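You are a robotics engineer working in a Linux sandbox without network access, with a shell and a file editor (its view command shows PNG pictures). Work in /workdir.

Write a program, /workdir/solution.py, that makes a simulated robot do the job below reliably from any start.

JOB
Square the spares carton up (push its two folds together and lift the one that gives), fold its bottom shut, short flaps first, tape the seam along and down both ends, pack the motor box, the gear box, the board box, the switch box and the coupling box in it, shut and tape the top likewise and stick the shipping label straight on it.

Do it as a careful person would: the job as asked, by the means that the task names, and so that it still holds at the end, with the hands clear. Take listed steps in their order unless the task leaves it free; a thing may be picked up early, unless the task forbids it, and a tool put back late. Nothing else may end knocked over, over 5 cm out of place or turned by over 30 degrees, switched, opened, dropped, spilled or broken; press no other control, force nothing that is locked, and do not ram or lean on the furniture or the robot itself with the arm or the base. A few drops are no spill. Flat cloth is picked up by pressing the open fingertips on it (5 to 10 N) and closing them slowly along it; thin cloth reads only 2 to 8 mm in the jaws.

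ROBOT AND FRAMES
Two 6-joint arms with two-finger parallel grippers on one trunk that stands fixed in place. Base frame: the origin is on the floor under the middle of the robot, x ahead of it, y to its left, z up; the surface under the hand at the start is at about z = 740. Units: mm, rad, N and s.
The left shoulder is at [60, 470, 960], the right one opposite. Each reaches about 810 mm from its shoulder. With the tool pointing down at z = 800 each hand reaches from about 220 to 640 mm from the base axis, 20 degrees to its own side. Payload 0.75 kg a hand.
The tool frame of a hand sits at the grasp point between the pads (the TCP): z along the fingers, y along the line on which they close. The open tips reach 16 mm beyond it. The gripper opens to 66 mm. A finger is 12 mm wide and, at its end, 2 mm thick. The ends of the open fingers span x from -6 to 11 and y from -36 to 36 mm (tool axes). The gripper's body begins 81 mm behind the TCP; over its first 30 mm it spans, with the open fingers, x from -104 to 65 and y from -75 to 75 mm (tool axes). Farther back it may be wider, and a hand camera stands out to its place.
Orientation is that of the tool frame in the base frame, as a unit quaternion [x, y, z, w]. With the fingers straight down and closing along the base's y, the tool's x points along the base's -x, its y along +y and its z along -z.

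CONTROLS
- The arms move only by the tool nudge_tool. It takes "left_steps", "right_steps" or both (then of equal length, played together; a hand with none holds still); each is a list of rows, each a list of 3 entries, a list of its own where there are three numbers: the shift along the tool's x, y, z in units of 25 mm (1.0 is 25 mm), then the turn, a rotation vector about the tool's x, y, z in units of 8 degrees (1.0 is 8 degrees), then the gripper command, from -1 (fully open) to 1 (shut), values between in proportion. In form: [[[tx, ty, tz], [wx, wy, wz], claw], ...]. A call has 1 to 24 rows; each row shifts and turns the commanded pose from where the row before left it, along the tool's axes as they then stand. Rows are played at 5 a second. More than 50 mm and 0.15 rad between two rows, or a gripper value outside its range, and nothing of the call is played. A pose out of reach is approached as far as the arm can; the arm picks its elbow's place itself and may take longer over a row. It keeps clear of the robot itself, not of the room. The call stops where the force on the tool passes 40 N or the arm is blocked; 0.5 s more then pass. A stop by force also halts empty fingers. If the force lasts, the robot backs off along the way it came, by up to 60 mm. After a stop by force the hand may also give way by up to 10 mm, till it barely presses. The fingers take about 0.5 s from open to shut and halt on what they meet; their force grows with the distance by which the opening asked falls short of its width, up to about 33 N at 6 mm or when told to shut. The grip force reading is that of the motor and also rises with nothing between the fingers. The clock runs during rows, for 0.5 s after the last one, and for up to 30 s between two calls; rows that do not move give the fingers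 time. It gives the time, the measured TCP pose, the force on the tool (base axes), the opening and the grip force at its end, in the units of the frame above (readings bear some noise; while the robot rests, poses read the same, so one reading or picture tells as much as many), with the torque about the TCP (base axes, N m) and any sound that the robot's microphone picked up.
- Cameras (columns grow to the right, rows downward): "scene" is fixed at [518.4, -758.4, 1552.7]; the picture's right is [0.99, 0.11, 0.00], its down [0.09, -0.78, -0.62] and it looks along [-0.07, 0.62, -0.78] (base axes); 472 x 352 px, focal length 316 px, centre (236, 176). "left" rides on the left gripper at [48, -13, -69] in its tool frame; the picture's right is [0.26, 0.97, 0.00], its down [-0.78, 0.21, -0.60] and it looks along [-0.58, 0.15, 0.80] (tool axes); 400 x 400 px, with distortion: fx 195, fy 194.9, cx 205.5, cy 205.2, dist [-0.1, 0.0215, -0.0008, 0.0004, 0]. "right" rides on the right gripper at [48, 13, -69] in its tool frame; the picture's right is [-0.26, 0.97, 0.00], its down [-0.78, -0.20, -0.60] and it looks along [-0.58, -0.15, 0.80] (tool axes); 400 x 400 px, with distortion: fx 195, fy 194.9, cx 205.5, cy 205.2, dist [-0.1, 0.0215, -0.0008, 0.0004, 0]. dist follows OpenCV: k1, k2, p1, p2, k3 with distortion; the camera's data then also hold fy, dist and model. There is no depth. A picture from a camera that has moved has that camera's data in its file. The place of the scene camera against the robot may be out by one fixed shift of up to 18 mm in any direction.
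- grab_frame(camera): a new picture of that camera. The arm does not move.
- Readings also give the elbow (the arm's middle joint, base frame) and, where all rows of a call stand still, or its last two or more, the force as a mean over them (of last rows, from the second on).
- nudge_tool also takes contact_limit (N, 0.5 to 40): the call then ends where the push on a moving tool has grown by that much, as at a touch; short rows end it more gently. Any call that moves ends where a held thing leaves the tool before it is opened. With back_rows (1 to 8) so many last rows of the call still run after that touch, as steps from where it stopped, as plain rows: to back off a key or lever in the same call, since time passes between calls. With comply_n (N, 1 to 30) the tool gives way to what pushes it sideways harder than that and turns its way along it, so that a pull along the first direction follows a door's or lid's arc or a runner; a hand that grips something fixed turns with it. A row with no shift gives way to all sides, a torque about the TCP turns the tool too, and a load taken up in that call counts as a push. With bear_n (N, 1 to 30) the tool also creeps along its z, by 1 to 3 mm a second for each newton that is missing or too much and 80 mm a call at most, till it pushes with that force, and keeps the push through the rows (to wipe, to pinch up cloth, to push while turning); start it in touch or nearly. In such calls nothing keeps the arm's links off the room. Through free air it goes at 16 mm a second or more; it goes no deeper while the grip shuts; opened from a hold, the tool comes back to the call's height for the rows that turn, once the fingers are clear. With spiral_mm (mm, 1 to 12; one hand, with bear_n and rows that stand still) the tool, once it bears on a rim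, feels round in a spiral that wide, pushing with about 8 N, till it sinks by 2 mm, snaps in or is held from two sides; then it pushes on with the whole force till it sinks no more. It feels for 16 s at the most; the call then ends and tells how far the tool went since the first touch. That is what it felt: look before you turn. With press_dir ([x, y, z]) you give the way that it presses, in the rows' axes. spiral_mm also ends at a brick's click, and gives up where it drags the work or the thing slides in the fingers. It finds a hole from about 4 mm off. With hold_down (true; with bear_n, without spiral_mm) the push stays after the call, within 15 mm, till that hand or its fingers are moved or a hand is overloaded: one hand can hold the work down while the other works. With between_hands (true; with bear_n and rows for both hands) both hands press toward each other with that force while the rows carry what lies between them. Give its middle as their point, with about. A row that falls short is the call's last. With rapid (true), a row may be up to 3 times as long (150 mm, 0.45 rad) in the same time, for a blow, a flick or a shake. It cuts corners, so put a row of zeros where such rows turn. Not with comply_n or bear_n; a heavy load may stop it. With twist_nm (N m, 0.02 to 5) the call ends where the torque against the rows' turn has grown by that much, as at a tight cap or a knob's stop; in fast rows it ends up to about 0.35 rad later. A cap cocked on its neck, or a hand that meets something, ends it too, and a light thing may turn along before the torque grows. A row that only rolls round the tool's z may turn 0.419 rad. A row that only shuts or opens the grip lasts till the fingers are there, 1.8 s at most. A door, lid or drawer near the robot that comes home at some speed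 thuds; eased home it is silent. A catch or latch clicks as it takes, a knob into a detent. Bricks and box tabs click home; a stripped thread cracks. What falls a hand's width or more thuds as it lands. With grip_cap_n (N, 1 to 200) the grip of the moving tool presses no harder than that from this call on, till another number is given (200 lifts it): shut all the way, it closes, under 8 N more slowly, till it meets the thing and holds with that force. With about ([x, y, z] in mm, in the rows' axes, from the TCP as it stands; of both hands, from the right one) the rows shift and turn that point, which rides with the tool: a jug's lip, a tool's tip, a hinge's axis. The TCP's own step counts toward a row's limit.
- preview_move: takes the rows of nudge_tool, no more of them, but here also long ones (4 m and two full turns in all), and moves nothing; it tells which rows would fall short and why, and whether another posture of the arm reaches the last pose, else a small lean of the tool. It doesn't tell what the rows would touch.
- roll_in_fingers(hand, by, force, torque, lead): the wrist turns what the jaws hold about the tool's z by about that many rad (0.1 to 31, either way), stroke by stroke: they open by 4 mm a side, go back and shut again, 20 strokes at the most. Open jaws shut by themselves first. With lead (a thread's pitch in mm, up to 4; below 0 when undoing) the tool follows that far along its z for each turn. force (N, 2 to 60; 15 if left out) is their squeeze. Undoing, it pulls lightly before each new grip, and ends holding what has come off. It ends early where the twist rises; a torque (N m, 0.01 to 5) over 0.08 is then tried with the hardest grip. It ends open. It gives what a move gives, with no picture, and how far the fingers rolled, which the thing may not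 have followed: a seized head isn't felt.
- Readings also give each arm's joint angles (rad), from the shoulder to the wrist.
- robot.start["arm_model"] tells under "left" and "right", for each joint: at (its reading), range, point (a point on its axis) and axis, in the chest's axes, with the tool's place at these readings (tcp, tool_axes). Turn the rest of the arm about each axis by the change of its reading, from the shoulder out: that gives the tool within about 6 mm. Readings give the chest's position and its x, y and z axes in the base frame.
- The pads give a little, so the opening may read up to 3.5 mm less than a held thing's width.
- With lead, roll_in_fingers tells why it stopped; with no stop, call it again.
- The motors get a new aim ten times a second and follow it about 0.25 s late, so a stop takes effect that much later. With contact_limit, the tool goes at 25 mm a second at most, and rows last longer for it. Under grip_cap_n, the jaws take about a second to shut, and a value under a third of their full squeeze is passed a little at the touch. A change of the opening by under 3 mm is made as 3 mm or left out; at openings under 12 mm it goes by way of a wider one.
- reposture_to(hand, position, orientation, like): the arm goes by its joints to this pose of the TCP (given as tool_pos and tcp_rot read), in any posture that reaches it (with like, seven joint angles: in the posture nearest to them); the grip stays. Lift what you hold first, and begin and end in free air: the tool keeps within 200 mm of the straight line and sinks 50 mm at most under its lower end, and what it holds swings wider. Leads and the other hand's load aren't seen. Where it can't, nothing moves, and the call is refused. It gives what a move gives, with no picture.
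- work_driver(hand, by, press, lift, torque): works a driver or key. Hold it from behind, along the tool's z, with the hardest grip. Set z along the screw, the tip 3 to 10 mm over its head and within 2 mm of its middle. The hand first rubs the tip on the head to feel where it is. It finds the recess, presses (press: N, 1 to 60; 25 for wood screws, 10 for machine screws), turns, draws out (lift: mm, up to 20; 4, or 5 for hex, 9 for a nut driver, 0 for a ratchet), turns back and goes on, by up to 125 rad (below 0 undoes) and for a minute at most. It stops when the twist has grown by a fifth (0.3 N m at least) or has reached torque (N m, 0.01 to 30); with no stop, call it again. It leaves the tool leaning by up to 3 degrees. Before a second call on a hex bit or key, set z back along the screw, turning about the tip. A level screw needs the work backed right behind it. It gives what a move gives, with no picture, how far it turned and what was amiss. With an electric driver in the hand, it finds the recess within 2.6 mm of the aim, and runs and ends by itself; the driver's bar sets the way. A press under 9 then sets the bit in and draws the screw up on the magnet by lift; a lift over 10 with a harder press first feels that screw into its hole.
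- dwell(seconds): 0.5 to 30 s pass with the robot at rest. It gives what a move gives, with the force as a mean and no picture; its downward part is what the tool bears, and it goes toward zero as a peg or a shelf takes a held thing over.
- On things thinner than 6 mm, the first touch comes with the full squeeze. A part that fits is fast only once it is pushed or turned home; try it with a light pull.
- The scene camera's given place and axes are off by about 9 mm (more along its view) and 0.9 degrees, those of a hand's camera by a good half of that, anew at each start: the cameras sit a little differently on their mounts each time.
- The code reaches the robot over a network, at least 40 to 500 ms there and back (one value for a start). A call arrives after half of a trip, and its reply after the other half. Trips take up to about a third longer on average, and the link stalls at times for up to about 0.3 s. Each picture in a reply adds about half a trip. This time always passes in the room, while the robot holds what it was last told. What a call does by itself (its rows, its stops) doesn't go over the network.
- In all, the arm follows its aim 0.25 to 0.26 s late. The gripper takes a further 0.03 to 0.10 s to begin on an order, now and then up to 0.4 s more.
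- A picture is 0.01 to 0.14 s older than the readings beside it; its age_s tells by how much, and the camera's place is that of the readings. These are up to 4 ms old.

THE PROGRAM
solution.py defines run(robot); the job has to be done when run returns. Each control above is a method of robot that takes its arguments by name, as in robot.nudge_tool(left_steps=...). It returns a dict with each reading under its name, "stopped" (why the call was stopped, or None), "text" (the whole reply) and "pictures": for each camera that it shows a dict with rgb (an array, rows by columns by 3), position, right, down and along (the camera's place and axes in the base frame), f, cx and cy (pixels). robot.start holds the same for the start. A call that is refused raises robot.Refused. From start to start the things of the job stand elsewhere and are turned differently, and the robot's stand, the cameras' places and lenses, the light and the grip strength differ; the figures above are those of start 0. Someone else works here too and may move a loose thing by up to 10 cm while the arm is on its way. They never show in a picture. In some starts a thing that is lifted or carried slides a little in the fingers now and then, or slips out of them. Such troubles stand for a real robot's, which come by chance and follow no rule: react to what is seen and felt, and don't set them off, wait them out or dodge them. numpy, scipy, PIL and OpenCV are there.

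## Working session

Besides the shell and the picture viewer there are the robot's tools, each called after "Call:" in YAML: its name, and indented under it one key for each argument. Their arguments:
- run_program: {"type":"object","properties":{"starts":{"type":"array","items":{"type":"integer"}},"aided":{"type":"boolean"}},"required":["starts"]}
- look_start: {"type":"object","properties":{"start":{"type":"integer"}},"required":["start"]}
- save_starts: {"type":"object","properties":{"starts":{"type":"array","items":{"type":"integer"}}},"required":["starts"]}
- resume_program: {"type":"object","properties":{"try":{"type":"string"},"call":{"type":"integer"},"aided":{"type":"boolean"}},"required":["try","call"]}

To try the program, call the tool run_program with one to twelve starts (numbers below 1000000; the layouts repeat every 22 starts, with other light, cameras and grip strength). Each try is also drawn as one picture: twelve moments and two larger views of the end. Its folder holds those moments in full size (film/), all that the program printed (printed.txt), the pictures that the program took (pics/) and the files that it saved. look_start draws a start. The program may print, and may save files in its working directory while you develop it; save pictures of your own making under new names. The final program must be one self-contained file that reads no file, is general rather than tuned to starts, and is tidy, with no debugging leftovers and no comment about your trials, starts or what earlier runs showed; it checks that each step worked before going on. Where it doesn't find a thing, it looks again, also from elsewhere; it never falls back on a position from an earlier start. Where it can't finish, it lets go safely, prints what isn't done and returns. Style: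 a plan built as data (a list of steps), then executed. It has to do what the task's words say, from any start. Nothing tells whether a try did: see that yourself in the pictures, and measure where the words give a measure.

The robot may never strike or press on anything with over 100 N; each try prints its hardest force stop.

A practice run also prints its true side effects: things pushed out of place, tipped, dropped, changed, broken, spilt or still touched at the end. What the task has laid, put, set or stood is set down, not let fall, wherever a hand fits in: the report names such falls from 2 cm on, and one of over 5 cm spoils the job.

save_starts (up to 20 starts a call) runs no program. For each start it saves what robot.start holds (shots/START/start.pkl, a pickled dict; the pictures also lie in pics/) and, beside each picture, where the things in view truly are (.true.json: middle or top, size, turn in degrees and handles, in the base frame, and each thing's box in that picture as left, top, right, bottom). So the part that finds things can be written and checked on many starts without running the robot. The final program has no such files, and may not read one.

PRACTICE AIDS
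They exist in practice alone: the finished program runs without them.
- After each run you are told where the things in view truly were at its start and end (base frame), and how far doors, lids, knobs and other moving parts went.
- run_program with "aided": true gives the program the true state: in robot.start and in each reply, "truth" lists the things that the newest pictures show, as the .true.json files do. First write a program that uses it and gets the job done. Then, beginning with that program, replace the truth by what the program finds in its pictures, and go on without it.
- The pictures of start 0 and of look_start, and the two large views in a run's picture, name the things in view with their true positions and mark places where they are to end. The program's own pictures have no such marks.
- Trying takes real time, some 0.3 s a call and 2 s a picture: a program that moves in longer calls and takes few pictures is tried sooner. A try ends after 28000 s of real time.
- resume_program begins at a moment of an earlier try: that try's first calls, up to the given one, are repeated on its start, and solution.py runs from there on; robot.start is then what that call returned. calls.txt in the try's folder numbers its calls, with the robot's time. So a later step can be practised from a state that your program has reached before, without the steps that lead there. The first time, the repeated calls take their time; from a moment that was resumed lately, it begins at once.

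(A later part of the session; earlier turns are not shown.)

```bash
cd /workdir && wc -l src/*.py && cat src/k_closing.py
```

```text
  301 src/a_geometry.py
  153 src/b_things.py
  225 src/c_vision.py
  133 src/d_calibration.py
  160 src/e_survey.py
  262 src/f_arms.py
  121 src/g_bench.py
   89 src/h_prepare.py
  172 src/i_boxes.py
  205 src/j_erect.py
  153 src/k_closing.py
   42 src/l_taping.py
   28 src/m_flip.py
   43 src/y_site.py
   56 src/z_plan.py
 2143 total


# -------------------------------------------------- steps: folding the flaps

INSET, STRADDLE_LEAN = 36.0, 50.0


def see_standing(bench, free_hands=HANDS, doubt=(8, 8, 4)):
    """Find the standing carton anew; gives by how much it is off where it was thought to be."""
    before = bench.carton
    skews = not any(before.upper + before.lower)
    bench.see_carton(lambda v: replace(before, centre=vec(*v[:2], before.centre[2]),
                                       axes=yawed(v[2]), opening=v[3] if skews else 90.0),
                     (*before.centre[:2], before.yaw, before.opening), (*doubt, 12 if skews else 0.1),
                     free_hands)
    return np.abs(corners(bench.carton.blocks()) - corners(before.blocks())).max()


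def right_flap_way(carton):
    """The right hand pinches its short flap, squares the tube by it and folds the flap half way.

    An open tube is worked well past square first, so that its creases give and it stays square.
    """
    def grip(opening, angle=0, gap=SHUT):
        return carton.opened(opening).pinch('right', angle, -50, 35, gap, 80)

    square = 90 if carton.shut_below else 91
    openings = [] if carton.shut_below else [*np.linspace(carton.opening, 132, 7)[1:], 118, 104, square]
    first = grip(carton.opening, 0, OPEN)
    return ([drawn_back(first, 60, OPEN), first] + [grip(opening) for opening in openings]
            + [pushing(grip(square, angle), -UP * force)
               for angle, force in ((0, 7), (10, 9), (24, 9), (39, 9), (54, 7))])


def right_stroke_way(carton):
    """The outer fingertip strokes the flap down.

    In the open tube it creases the flap so far that it stays down, and comes out again.
    Over the contents it goes on to hold the flap.
    """
    stations = [(58, -61, 35, 53, 12, 69), (70, -62, 35, 46, 22, 70), (84, -60, 35, 34, 32, 68)]
    if carton.shut_below:
        stations += [(94, -48, 30, 14, 34, 66), (96, -25, 20, -12, 28, 62), (95, -5, 12, -35, 12, 50)]
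    else:
        stations += [(angle, -58, 36, tilt, 34, radius) for angle, tilt, radius in (
            (100, 20, 64), (120, 12, 56), (138, 11, 50), (110, 11, 52), (80, 11, 58))]
    return [carton.stroke('right', *station) for station in stations]


def right_flap_hold(carton):
    """The right hand's waypoints to keep its flap down from outside, clear of the back flap."""
    point = carton.stroke('right', 97, 34, 0, -50, 12, 36)
    return [shifted(point[:3], UP * 45), point, pushing(point, -UP * 10)]


def steadying_grip(carton, gap=SHUT):
    return carton.pinch('back', 0, -35, -32, gap)


def straddle(carton, short, roll=0.0, weight=0.0):
    """The left hand astride the back flap's end, its inner fingertip on the left flap."""
    axes = carton.pinch('back', roll, 0, STRADDLE_LEAN)[1]
    gap = (INSET + 2) * cos(roll) + 16 * sin(roll) + 6 + 6 * ramp(roll, 30, 0)
    inner = np.sign(axes[:, 1] @ carton.axes[:, 1])
    radius = np.interp(short, (15, 75, 104), (73, 55, 36))
    point = carton.press('left', short, INSET - WIDTH / 2 - 2, radius, axes, gap, inner * gap / 2)
    return pushing(point, point[3] - UP * weight + carton.axes[:, 1] * min(roll / 10, 2))


def left_flap_way(carton):
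    way = [straddle(carton, short) for short in (-18, 0, 15, 30, 45, 60, 75, 90)]
    return [shifted(way[0], carton.axes @ vec(15, 0, 60))] + way + [straddle(carton, 104, 0, 3)]


def back_flap_way(carton):
    """The outer finger folds the back flap, while the inner one keeps the left flap under it."""
    way = [straddle(carton, 104, roll, weight)
           for roll, weight in ((15, 4), (30, 4), (43, 3), (55, 1))]
    return way + [carton.stroke('back', angle, 70, 45, tilt, gap, radius)
                  for angle, tilt, gap, radius in (
                      (52, 50, 34, 54), (60, 35, 38, 58), (70, 15, 44, 60), (82, 0, 44, 60),
                      (90, -8, 30, 62))] + [back_flap_hold(carton)]


def back_flap_hold(carton):
    return pushing(carton.stroke('back', 90, 70, 45, -12, SHUT, 69), -UP * 13)


def front_flap_way(carton):
    """The right hand's fingertip folds the front flap."""
    axes = carton.pinch('front', -30, 0, -25)[1]
    way = [carton.press('front', angle, -20, np.interp(angle, (15, 90), (74, 62)), axes)
           for angle in (-20, 0, 15, 30, 45, 60, 75, 90)]
    return [shifted(way[0], UP * 70)] + way


def seam_hold(carton):
    """The left hand's waypoints from holding the back flap to holding both across the seam."""
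    def astride(tilt, force):
        return pushing(carton.stroke('back', 90, 70, 50, tilt, 46, 64), -UP * force)
    return [astride(-12, 10), astride(0, 15)]


def shut_flaps(bench):
    """Fold the upper flaps, the short ones first; the left hand is left holding them shut."""
    see_standing(bench)
    hold, square = back_flap_grip(bench.carton, OPEN), bench.carton.opened(90)
    way = [drawn_back(hold, 70, OPEN), hold] + left_flap_way(square) + back_flap_way(square)
    bench.make_way('left', way)
    bench.enter('left', way)
    bench.enter('right', right_flap_way(bench.carton) + right_stroke_way(square))
    if see_standing(bench, ()) > 20:
        raise Failed('the carton has been moved')
    hold, way = back_flap_grip(bench.carton, OPEN), right_flap_way(bench.carton)
    pinch_flap(bench, 'left', hold)
    bench.move('left', [pushing(back_flap_grip(bench.carton), -UP * 6)], 8)
    pinch_flap(bench, 'right', way[1])
    bench.move('right', way[2:-4], 12, 0.07)
    bench.move('right', way[-4:], 7, 0.07)
    bench.put_carton(bench.carton.opened(90).folded(right=90))
    bench.move('right', right_stroke_way(bench.carton), 7, 0.07)
    if not bench.carton.shut_below:
        bench.shift('right', UP * 90, 20)
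        grip = steadying_grip(bench.carton, OPEN)
        bench.enter('right', [drawn_back(grip, 60, OPEN), grip])
        pinch_flap(bench, 'right', grip)
        bench.move('right', [pushing(steadying_grip(bench.carton), -UP * 8)], 8)
    else:
        bench.move('right', right_flap_hold(bench.carton)[1:], 10)
    bench.move('left', [drawn_back(hold, 0, 44)] * 2 + [drawn_back(hold, 75, 44)], 20)
    carton, way = bench.carton, left_flap_way(bench.carton)
    bench.move('left', way[:2], 25)
    bench.move('left', way[2:], 7)
    bench.put_carton(bench.carton.folded(left=90))
    if not carton.shut_below:
        bench.move('right', [grip] * 2 + [drawn_back(grip, 60, OPEN)], 20)
        bench.enter('right', right_flap_hold(carton))
        bench.move('right', right_flap_hold(carton)[1:], 10)
    bench.move('left', back_flap_way(carton), 7, 0.06)
    bench.put_carton(bench.carton.folded(back=90))
    bench.shift('right', bench.carton.axes @ vec(-25, 0, 30), 10)
    bench.shift('right', bench.carton.axes @ vec(-15, 0, 80), 25)
    see_standing(bench, ())

    way = front_flap_way(bench.carton)
    bench.enter('right', way)
    bench.move('right', way[1:2], 20)
    bench.move('right', way[2:], 8)
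    bench.put_carton(bench.carton.folded(front=90))
    bench.move('left', seam_hold(bench.carton), 7, 0.06)
    bench.shift('right', UP * 20, 8)
    bench.shift('right', UP * 70)
    see_standing(bench, ())
```

```bash
cd /workdir && cat src/b_things.py && cat /tmp/t20.py
```

```text
# ------------------------------------------------------------------ things

BOXES = {'motor box': ('blue', (92, 48, 46)), 'gear box': ('yellow', (62, 50, 32)),
         'board box': ('green', (75, 50, 22)), 'switch box': ('red', (56, 40, 26)),
         'coupling box': ('white', (56, 38, 30))}
LENGTH, WIDTH, BOARD, FLAP = 240.0, 170.0, 4.0, 86.0
LONG_CREASE, SHORT_CREASE = 50.5, 46.5
SIDES = ('left', 'right', 'front', 'back')
FEEDER_SIZE, LABEL_SIZE, LABEL_AHEAD = (118, 120, 75), (114, 76), 25.0


@dataclass
class Carton:
    """The carton as a tube with a flap at either end of each wall.

    Its axes run toward the left (short) wall, toward the front (long) wall and along the tube,
    toward the upper flaps. The flaps' angles are in the order of SIDES; 90 is shut.
    """
    centre: np.ndarray
    axes: np.ndarray
    opening: float = 90.0
    upper: tuple = (0, 0, 0, 0)
    lower: tuple = (0, 0, 0, 0)

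    @classmethod
    def lying(cls, x, y, yaw, opening):
        """Lying on the long wall whose middle is at (x, y); yaw points to its left."""
        left = heading(yaw)
        rise = UP * sin(opening) - left * cos(opening)
        centre = vec(x, y, TABLE + BOARD) + rise * WIDTH / 2
        return cls(centre, np.column_stack([left, -UP, cross(UP, left)]), opening)

    @classmethod
    def standing(cls, x, y, yaw, opening=90.0, upper=(0, 0, 0, 0), shut_below=False):
        height = LONG_CREASE + (1 if shut_below else FLAP + 1)
        return cls(vec(x, y, TABLE + height), yawed(yaw), opening, tuple(upper),
                   (90 * shut_below,) * 4)

    @property
    def yaw(self):
        return bearing(self.axes[:, 0])

    @property
    def shut_below(self):
        return any(self.lower)

    def wall(self, side):
        """Middle of a wall's inner face, its outward normal, direction, length and half height."""
        left, front, _ = self.axes.T
        across = front * sin(self.opening) + left * cos(self.opening)
        if side in ('left', 'right'):
            sign = 1 if side == 'left' else -1
            outward = sign * (left * sin(self.opening) - front * cos(self.opening))
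            return self.centre + sign * left * LENGTH / 2, outward, across, WIDTH, SHORT_CREASE
        sign = 1 if side == 'front' else -1
        return self.centre + sign * across * WIDTH / 2, sign * front, left, LENGTH, LONG_CREASE

    def blocks(self):
        """The four walls, then the upper and the lower flaps."""
        walls, flaps, axis = [], {1: [], -1: []}, self.axes[:, 2]
        for side, upper, lower in zip(SIDES, self.upper, self.lower):
            middle, outward, along, length, half = self.wall(side)
            walls.append([middle + outward * BOARD / 2, along * length / 2, axis * half,
                          outward * BOARD / 2])
            for end, angle in ((1, upper), (-1, lower)):
                radial = end * axis * cos(angle) - outward * sin(angle)
                face = outward * cos(angle) + end * axis * sin(angle)
                crease = middle + outward * BOARD / 2 + end * axis * (half - sin(angle))
                flaps[end].append([crease + radial * FLAP / 2, along * (length / 2 - 3),
                                   radial * FLAP / 2, face * BOARD / 2])
        return np.array(walls + flaps[1] + flaps[-1])

    def opened(self, opening):
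        """The same tube with another opening and its back wall where it is."""
        other = replace(self, opening=opening)
        return replace(other, centre=self.centre + self.wall('back')[0] - other.wall('back')[0])

    def folded(self, **angles):
        return replace(self, upper=tuple(angles.get(s, a) for s, a in zip(SIDES, self.upper)))

    def at(self, left, front, above):
        """A point given along the carton's axes, from the middle of its shut upper face."""
        return self.centre + self.axes @ vec(left, front, above + LONG_CREASE + 1)

    def flap(self, side, angle, along, radius):
        """A point inside an upper flap, with the flap's radial, normal and crease directions."""
        middle, outward, crease, _, half = self.wall(side)
        axis = self.axes[:, 2]
        radial = axis * cos(angle) - outward * sin(angle)
        point = middle + outward * BOARD / 2 + axis * half + crease * along + radial * radius
        return point, radial, outward * cos(angle) + axis * sin(angle), crease

    def pinch(self, side, angle, along, lean, gap=SHUT, radius=70):
        """Waypoint that holds a flap by its faces; the hand leans along the crease."""
        point, radial, _, crease = self.flap(side, angle, along, radius)
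        return point, axes_zx(-radial * cos(lean) - crease * sin(lean), crease), gap

    def press(self, side, angle, along, radius, axes, gap=SHUT, across=0.0):
        """Waypoint with a fingertip that holds a flap at a fold angle against its spring."""
        point, radial, normal, _ = self.flap(side, angle, along, radius)
        spring = self.wall(side)[3] * (0.65 + 0.006 * angle) / radius * (angle >= 0)
        return pushing(touching(point + normal * BOARD / 2, normal, axes, gap, across),
                       -spring * (normal + 0.4 * cos(angle) * radial))

    def stroke(self, side, angle, along, lean, tilt, gap, radius=56, finger=1):
        """Waypoint with the hand as in a pinch at angle tilt and one fingertip on the flap.

        finger is 1 for the one that such a pinch has outside the flap, -1 for the other.
        """
        axes = self.pinch(side, tilt, along, lean)[1]
        outer = np.sign(axes[:, 1] @ self.flap(side, tilt, along, radius)[2])
        return self.press(side, angle, along, radius, axes, gap, finger * outer * gap / 2)


def box_block(size, x, y, yaw, floor=TABLE):
    return block(vec(x, y, floor + size[2] / 2), yawed(yaw), size)


def label_block(x, y, yaw):
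    """The label on its feeder; yaw points from the free end to the feeder's back."""
    return box_block(LABEL_SIZE + (0.4,), x, y, yaw, TABLE + FEEDER_SIZE[2])


def feeder_block(x, y, yaw):
    return box_block(FEEDER_SIZE, *(vec(x, y, 0) + heading(yaw) * LABEL_AHEAD)[:2], yaw)


# The tape gun's frame: x from the handle to the roller, z along the roll's axle.
GUN_HEIGHT = 29.0
ROLL, ROLLER = vec(38, 7.5, 0), vec(141.5, -50.5, 0)
HANDLE = block(vec(-89, -17, 0), np.eye(3), (128, 22, 32))
HUB = np.array([ROLL + heading(a) * 37 + UP * 26 for a in range(0, 360, 15)])
GUN_BALLS = np.array(
    [(*ROLLER[:2], z, 12) for z in (-14, 0, 14)]
    + [(*(ROLL + heading(a) * 40)[:2], z, 15) for a in range(0, 360, 30) for z in (-12, 12)]
    + [(x, -17, 0, 16) for x in np.linspace(-140, -30, 7)]
    + [(x, y, z, 10) for x, y in ((128, -22), (110, -35), (110, -10)) for z in (-18, 18)], float)


def gun_lying(x, y, yaw):
    return vec(x, y, TABLE + GUN_HEIGHT), yawed(yaw)


def gun_red_parts(pose):
    return [pose[0] + part @ pose[1].T for part in (corners(HANDLE), HUB)]


def gun_blocks(pose):
    parts = (HANDLE, block(ROLL, np.eye(3), (110, 110, 58)),
             block(vec(122, -32, 0), np.eye(3), (64, 62, 58)))
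    return [np.vstack([pose[0] + pose[1] @ part[0], part[1:] @ pose[1].T]) for part in parts]
import sys;sys.path.insert(0,'/workdir/dev')
from lib import *
b=loadstate('066_start0',169);c=b.carton;sq=c.opened(90)
def rooms(h,W,cs):
    out=[]
    for w,cc in zip(W,cs):
        b.put_carton(cc);q,sl=b.path_through(h,[w],(False,))
        out.append('%.0f/%.0f'%(b.room(h,q,w[2],['carton'],('arm',))[0],sl))
    print(h,*out)
g=steadying_grip(sq,OPEN);rooms('right',[drawn_back(g,60,OPEN),g],[sq]*2)
rooms('right',right_flap_hold(sq),[sq.folded(right=97)]*3)
W=left_flap_way(sq);rooms('left',W,[sq.folded(right=97,left=a) for a in (0,0,0,15,30,45,60,75,90,105)])
W=back_flap_way(sq);rooms('left',W,[sq.folded(right=97,left=100,back=a) for a in (5,20,35,48,52,60,70,82,90,90)])
```

```bash
cd /workdir && cat src/f_arms.py src/g_bench.py
```

```text
# ------------------------------------------------------------------ motion

ROWS, ROW_SHIFT, ROW_TURN = 24, 49.5, 0.149
STIFFNESS = vec(76, 160, 220, 45, 42, 12)
GRAVITY = vec(0, 0, -9.81)
STRAIGHT_WRIST = 0.25
TRAVEL_ROOM = 22.0
TABLE_TOP = block(vec(700, -200, TABLE - 50), np.eye(3), (1000, 2200, 100))
NOTHING = np.zeros((0, 4))


def joint_path(hand, route):
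    """Postures along a route of postures, at most one row apart."""
    path = [route[0]]
    for a, b in zip(route, route[1:]):
        position, axes = forward(hand, np.linspace(a, b, 13))
        shift = np.linalg.norm(np.diff(position, axis=0), axis=1).max()
        twist = np.linalg.norm(np.diff(axes, axis=0), axis=(1, 2)).max() / np.sqrt(2)
        count = int(np.ceil(max(12 * shift / 46, 12 * twist / 0.14, np.abs(b - a).max() / 0.2)))
        path += list(np.linspace(a, b, count + 1)[1:])


class Arm:
    """One arm's aim, what it holds, and the commands that get it there despite sag and friction."""

    def __init__(self, hand, aim):
        self.hand, self.aim, self.gap = hand, aim, OPEN
        self.sense, self.bias = np.zeros(6), np.zeros(6)
        self.command, self.command_known = forward(hand, aim), False
        self.force = np.zeros(3)
        self.hold(NOTHING)

    def hold(self, balls, mass=0.0, middle=np.zeros(3), contact=vec(0, 0, TIP)):
        """Say what the hand holds, and with which point it pushes; all in the tool frame."""
        self.held, self.mass, self.middle, self.contact = balls, mass, middle, contact

    @property
    def pose(self):
        return forward(self.hand, self.aim)

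    @property
    def waypoint(self):
        return self.pose + (self.gap, self.force)

    @property
    def flipped(self):
        return self.aim[4] < 0

    def balls(self, postures, gap):
        return arm_balls(self.hand, postures, np.vstack([self.held, hand_balls(self.hand, gap)]))

    def order(self, q, offset):
        """Take q as the aim; gives the joint angles to command for it."""
        self.sense = np.clip(self.sense + (q - self.aim) / 0.004, -1, 1)
        self.aim = q
        position, axes, elbow, wrist, _ = links(self.hand, q)
        own = joint_torques(self.hand, q, [
            (0.3 * SHOULDER[self.hand] + 0.7 * elbow, 0.8 * GRAVITY, 2),
            ((elbow + wrist) / 2, 0.75 * GRAVITY, 3), (wrist + axes[:, 2] * 75, 0.85 * GRAVITY, 6)])
        load = joint_torques(self.hand, q, [(position + axes @ self.middle, self.mass * GRAVITY, 6),
                                            (position + axes @ self.contact, -self.force, 6)])
        sag = own * vec(0, 0.0028, 0.0027, 0.017, 0.004, 0) + load / STIFFNESS
        friction = vec(0.0047, 0.0032 + 0.0012 * abs(own[1]), 0.008, 0.002, 0.0016, 0.005)
        command = q - offset - sag - self.bias + friction * self.sense
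        command[2] = max(command[2], CRANK + 0.2)
        return command

    def row(self, q, gap, force, offset):
        """The row of nudge_tool that leads toward a posture, an opening and a push."""
        self.force = force
        shift, axes = compose(invert(self.command), forward(self.hand, self.order(q, offset)))
        shift, twist = (np.round(step * limit / max(limit, norm(step)), 6)
                        for step, limit in ((shift, ROW_SHIFT), (spin_of(axes), ROW_TURN)))
        self.command, self.gap = compose(self.command, (shift, spin(twist))), gap
        return [(shift / 25).tolist(), (twist / np.radians(8)).tolist(), float(1 - 2 * gap / OPEN)]


class Rig:
    """The robot in true coordinates.

    A waypoint is (position, axes, opening of the fingers), and may have a force to push with.
    """

    def __init__(self, robot):
        self.robot, self.reading = robot, robot.start
        self.calibration = Calibration(robot.start)
        self.arms = {hand: Arm(hand, joints(robot.start, hand)) for hand in HANDS}
        self.things = {'table': [TABLE_TOP], 'platform': [PLATFORM]}
        self.random = np.random.default_rng(1)

    def posture(self, hand):
        return joints(self.reading, hand) + self.calibration.offset[hand]

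    def pose(self, hand):
        return forward(hand, self.posture(hand))

    def gap(self, hand):
        return self.reading[f'{hand}_finger_gap']

    def lag(self, hand):
        """How far the tool is from where it should be."""
        return self.pose(hand)[0] - self.arms[hand].pose[0]

    def look(self, camera, shrink=1):
        self.reading = {**self.reading, **self.robot.grab_frame(camera=camera)}
        view = self.calibration.place(View(self.reading, camera, shrink))
        for hand, arm in self.arms.items():
            view.hide_balls(arm.balls(self.posture(hand), SHUT)[:len(arm.held)], 8)
        return view

    def call(self, control, hands, **arguments):
        """Use a control that moves; after a stop, the arms carry on from where they are."""
        try:
            self.reading = getattr(self.robot, control)(**arguments)
            trouble = self.reading['stopped']
            if not trouble and 'out of reach' in self.reading['text']:
                trouble = 'a pose was out of reach'
        except self.robot.Refused as refusal:
            trouble = f'refused: {refusal}'
        if trouble:
            for hand in hands:
                arm = self.arms[hand]
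                arm.aim, arm.force = self.posture(hand), np.zeros(3)
                arm.sense, arm.bias = np.zeros(6), np.zeros(6)
                arm.command, arm.command_known = forward(hand, joints(self.reading, hand)), False
            raise (Slipped if 'left the tool' in trouble else Failed)(trouble)

    def play(self, stages, **options):
        """Run each hand through its list of (posture, opening, force), one row for each."""
        for first in range(0, min(map(len, stages.values())), ROWS):
            rows = {f'{hand}_steps': [self.arms[hand].row(*state, self.calibration.offset[hand])
                                      for state in stage[first:first + ROWS]]
                    for hand, stage in stages.items()}
            self.call('nudge_tool', stages, **rows, **options)

    def reposture(self, hand, q):
        arm = self.arms[hand]
        command = arm.order(q, self.calibration.offset[hand])
        arm.command, arm.command_known = forward(hand, command), True
        self.call('reposture_to', [hand], hand=hand, position=arm.command[0].tolist(),
                  orientation=Rotation.from_matrix(arm.command[1]).as_quat().tolist(),
                  like=np.insert(command * MIRROR[hand], 2, 0).tolist())

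    def together(self, paths, stride=36.0, swing=0.12, **options):
        """Straight moves through each hand's waypoints, at most stride mm and swing rad a row."""
        paths = {hand: [self.arms[hand].waypoint] + list(points) for hand, points in paths.items()}
        counts = np.max([[max(step_count(a, b, stride, swing),
                              int(2.4 * norm(force_of(b) - force_of(a)) / stride))
                          for a, b in zip(points, points[1:])] for points in paths.values()], axis=0)
        stages = {hand: [] for hand in paths}
        for hand, points in paths.items():
            flipped = self.arms[hand].flipped
            if follow(hand, points, flipped, self.calibration.offset[hand])[1] < -6:
                raise Failed(f'the {hand} arm cannot follow its way')
            for a, b, count in zip(points, points[1:], counts):
                gaps = np.linspace(a[2] if min(a[2], b[2]) >= 12 else b[2], b[2], count + 1)
                forces = np.linspace(force_of(a), force_of(b), count + 1)
                postures = [inverse(hand, pose, flipped)[0] for pose in blend(a, b, count)]
                stages[hand] += zip(postures, gaps[1:], forces[1:])
        self.play(stages, **options)

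    def move(self, hand, points, stride=36.0, swing=0.12, **options):
        self.together({hand: points}, stride, swing, **options)

    def shift(self, hand, shift, stride=36.0):
        self.move(hand, [shifted(self.arms[hand].waypoint[:3], shift)], stride)

    def grip(self, hand, gap, **options):
        arm = self.arms[hand]
        self.play({hand: [(arm.aim, gap, arm.force)] * 2}, **options)

    def settle(self, hand):
        """In free air, take out what is left of the arm's error."""
        arm = self.arms[hand]
        aim, arm.aim = arm.aim, self.posture(hand)
        arm.bias = arm.bias + arm.aim - aim
        self.play({hand: [(aim, arm.gap, arm.force)] * 2})

    def room(self, hand, postures, gap, touched=(), without=()):
        """The arm's clearance in each posture; fingers and load may be touching some things."""
        arm, other = self.arms[hand], self.arms[OTHER[hand]]
        balls = arm.balls(postures, gap)
        room = np.full(balls.shape[:-1], 200.0)
        if 'arm' not in without:
            room = room_to_balls(balls, other.balls(other.aim, other.gap))
        tool = np.s_[..., :-len(FOREARM_BALLS) - len(UPPER_ARM_BALLS)]
        room[tool] = np.minimum(room, room_to_balls(balls, np.array([[*SHOULDER[hand], 110]])))[tool]
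        for first, names in ((0, set(self.things) - set(touched)),
                             (len(arm.held) + FINGER_BALLS, set(self.things) & set(touched))):
            blocks = [part for name in names - set(without) for part in self.things[name]]
            if blocks:
                room[..., first:] = np.minimum(room[..., first:],
                                               room_to_blocks(balls[..., first:, :], blocks))
        return room.min(-1)

    def path_through(self, hand, points, flips):
        """Postures through the waypoints with the handier of the wrist's two ways, and the slack."""
        aim, offset = self.arms[hand].aim, self.calibration.offset[hand]
        return max((follow(hand, points, flipped, offset) for flipped in flips),
                   key=lambda way: min(way[1], 20) - np.abs(way[0][0] - aim).sum() / 2)

    def ease(self, hand, points, touched=(), without=('arm',), flips=(False, True)):
        """The margin, in mm, by which an arm can follow waypoints clear of everything."""
        path, slack = self.path_through(hand, points, flips)
        if slack < 0:
            return slack
        gap = max(point[2] for point in points)
        return min(slack, self.room(hand, path, gap, touched, without).min())

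    def route(self, hand, goal, gap):
        """Postures of a free way: the straight one, ever higher ones, then ones that swerve."""
        ends = np.array([self.arms[hand].aim, goal])
        room_at_ends = self.room(hand, ends, gap)
        lift, inset = vec(0, -1, 0, 0, 0, 0), vec(1, 1, 3, 1, 1, 1) / 10
        lifts = sorted(itertools.product((0, 0.12, 0.25, 0.45), repeat=2), key=sum)
        least, best_vias, best_path = np.inf, None, None
        for attempt in range(400):
            if attempt < len(lifts):
                vias = np.linspace(*(ends + np.outer(lifts[attempt], lift)), 3)
            else:
                swerve = self.random.normal(size=(3, 6)) * vec(3, 2, 3, 5, 4, 5) * [[1], [3], [1]]
                vias = np.clip(best_vias + swerve * self.random.uniform(0.05, 0.5) / 10,
                               LOWEST + inset, HIGHEST - inset)
            path = joint_path(hand, [ends[0], *vias, goal])
            away = np.abs(path[:, None] - ends).max(2)
            need = np.minimum(TRAVEL_ROOM, (room_at_ends - 2 + 40 * away).min(1))
            lack = (need - self.room(hand, path, gap)).max() + 100 * (path < LOWEST).any()
            if lack <= 0:
                return path
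            if lack + len(path) / 10 < least:
                least, best_vias, best_path = lack + len(path) / 10, vias, path
        if least - len(best_path) / 10 > TRAVEL_ROOM / 2:
            raise Failed(f'no free way for the {hand} arm')
        return best_path

    def travel(self, hand, goal, gap):
        """Go to a posture by a free way; rows cannot straighten the wrist, so repostures do that."""
        arm = self.arms[hand]
        path, stage = self.route(hand, goal, gap), []
        arm.bias, arm.force = np.zeros(6), np.zeros(3)
        if not arm.command_known:
            self.reposture(hand, arm.aim)
        bent = np.abs(path[:, 4]) > STRAIGHT_WRIST
        bent[[0, -1]] = True
        for i in np.flatnonzero(bent)[1:]:
            if bent[i - 1] and path[i - 1, 4] * path[i, 4] > 0:
                stage.append((path[i], gap, arm.force))
            else:
                self.play({hand: stage})
                self.reposture(hand, path[i])
                stage = []
        self.play({hand: stage + [(goal, gap, arm.force)]})

    def enter(self, hand, points, flips=(False, True)):
        """Go to the first of the waypoints, in a posture from which the others can be followed."""
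        path, slack = self.path_through(hand, points, flips)
        if slack < -5:
            raise Failed(f'out of the {hand} arm\'s reach')
        self.travel(hand, path[0], points[0][2])


# --------------------------------------------------------------- the bench

UNSEEN = [block(vec(600, -200, TABLE + 40), np.eye(3), (800, 2200, 80)),
          block(vec(880, -400, TABLE + 140), np.eye(3), (400, 900, 280))]


def looking(hand, eye, target, roll=0.0):
    """Waypoint with the hand's camera at eye and the target seen clear of the fingers."""
    axes = axes_zx(target - eye, SHOULDER[hand] - eye - UP * 300) @ turn(2, roll)
    axes = axes @ turn(1, 0.44) @ turn(0, -CAMERA[hand][1] / 83)
    return eye - axes @ CAMERA[hand], axes, OPEN


def shade(balls, eye, points):
    """The share of the points that the balls hide from an eye."""
    rays, offsets = points - eye, balls[:, :3] - eye
    along = offsets @ (rays / np.linalg.norm(rays, axis=1, keepdims=True)).T
    return ((offsets ** 2).sum(1)[:, None] - along ** 2 < (balls[:, 3:] + 12) ** 2).any(0).mean()


def nearer_hand(point):
    return min(HANDS, key=lambda hand: norm(point[:2] - SHOULDER[hand][:2]))


class Bench(Rig):
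    """The robot together with what it has seen of the things on the table."""

    def __init__(self, robot):
        super().__init__(robot)
        self.things['unseen'] = UNSEEN
        self.carton = self.gun = self.gun_home = self.label = self.site = None
        self.depth = self.clear = None
        self.packed = []

    def put_carton(self, carton):
        self.carton, self.things['carton'] = carton, list(carton.blocks())

    def put_gun(self, place):
        self.gun, self.things['gun'] = place, gun_blocks(gun_lying(*place))

    def put_label(self, place):
        self.label, self.things['feeder'] = place, [feeder_block(*place), label_block(*place)]

    def loose(self, without=()):
        """The blocks of what stands on the table."""
        return [part for name, blocks in self.things.items() for part in blocks
                if name not in ('table', 'platform', 'unseen', *without)]

    def rest(self, hand):
        """Move an arm aside, to where it hides little of the carton from the scene camera."""
        arm, side = self.arms[hand], np.sign(SHOULDER[hand][1])
        points = (corners(self.things['carton']).reshape(-1, 3) if self.carton
                  else np.insert(GRID[30:90:10, 120:240:10].reshape(-1, 2), 2, TABLE, axis=1))
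        postures = [vec(side * waist, -0.45, 1.9, 0, 1.2, 0) for waist in (-0.1, 0.25, 0.6, 0.95)]
        eye = self.calibration.scene[0]
        goal = min(postures, key=lambda q: shade(arm.balls(q, OPEN), eye, points) + side * q[0] / 30)
        if np.abs(goal - arm.aim).max() > 0.15:
            self.travel(hand, goal, OPEN)

    def make_way(self, hand, points):
        """Send the other arm aside if it is near where this one is to go."""
        path = self.path_through(hand, points, (False, True))[0]
        if self.room(hand, path, OPEN, without=self.things).min() < 70:
            self.rest(OTHER[hand])

    def peek(self, target, height=300.0, hand=None, toward=None):
        """A hand camera's view of a point from above."""
        hand = hand or nearer_hand(target)
        toward = unit((SHOULDER[hand] - target) * (1, 1, 0)) if toward is None else toward
        for back, higher in itertools.product(range(80, 600, 60), (0, 60)):
            point = looking(hand, target + UP * (height + higher) + toward * back, target)
            if self.ease(hand, [point], flips=(False,)) > 15:
                self.make_way(hand, [point])
                self.enter(hand, [point], (False,))
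                return self.look(hand)
        raise Failed('no place to look from')

    def sight_of(self, view, name, colour):
        """The evidence for a thing in a view, with all other known things hidden."""
        others = self.loose([name] + self.packed)
        if others:
            view.hide_pieces(list(corners(others)), 2)
        return Sight.of(view, colour)

    def see_carton(self, make, guess, spread, free_hands=HANDS):
        """Find the carton as make(values); where the view is poor, look again and from elsewhere."""
        guess, spread = vec(*guess), vec(*spread)
        centre, views = make(guess).centre, []
        for attempt in range(3):
            if attempt == 1:
                for hand in free_hands:
                    self.rest(hand)
                views = [self.look(hand, 2) for hand in HANDS if hand not in free_hands
                         and not len(self.arms[hand].held)
                         and norm(self.pose(hand)[0] - centre) < 330]
            if attempt == 2:
                views += [self.peek(centre, 260, hand) for hand in free_hands[-1:]]
            sights = [self.sight_of(view, 'carton', 'brown')
                      for view in views + [self.look('scene')]]
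            wider = spread * np.where(np.arange(len(spread)) < 3, 1 + attempt, 1)
            match = locate(lambda v: corners(make(v).blocks()), guess, wider, sights)
            doubt = np.diag(np.linalg.inv(match.information + np.diag(wider ** -2))) ** 0.5
            last_word = attempt >= 1 + bool(free_hands)
            if match.good(0.7 - 0.05 * attempt, 45) and doubt[:3].max() < 1.2 + 3 * last_word:
                self.put_carton(make(match.values))
                return match.values
        raise Failed('the carton does not show where or as it should be')

    def see_box(self, name, views, reach):
        """Look for a box in the views, within reach of where it was; True if it is found."""
        allowed = (self.depth > 0) & ~cells_near(self.loose([name]), 3)
        if self.gun is not None:
            allowed &= ~cells_near(gun_blocks(gun_lying(*self.gun)), 30)
        if name in self.things:
            allowed &= cells_near(self.things[name], reach)
        found = find_box(name, views, allowed, any_way_up=reach > 200)
        if found is not None:
            self.things[name] = [found]
        return found is not None
```

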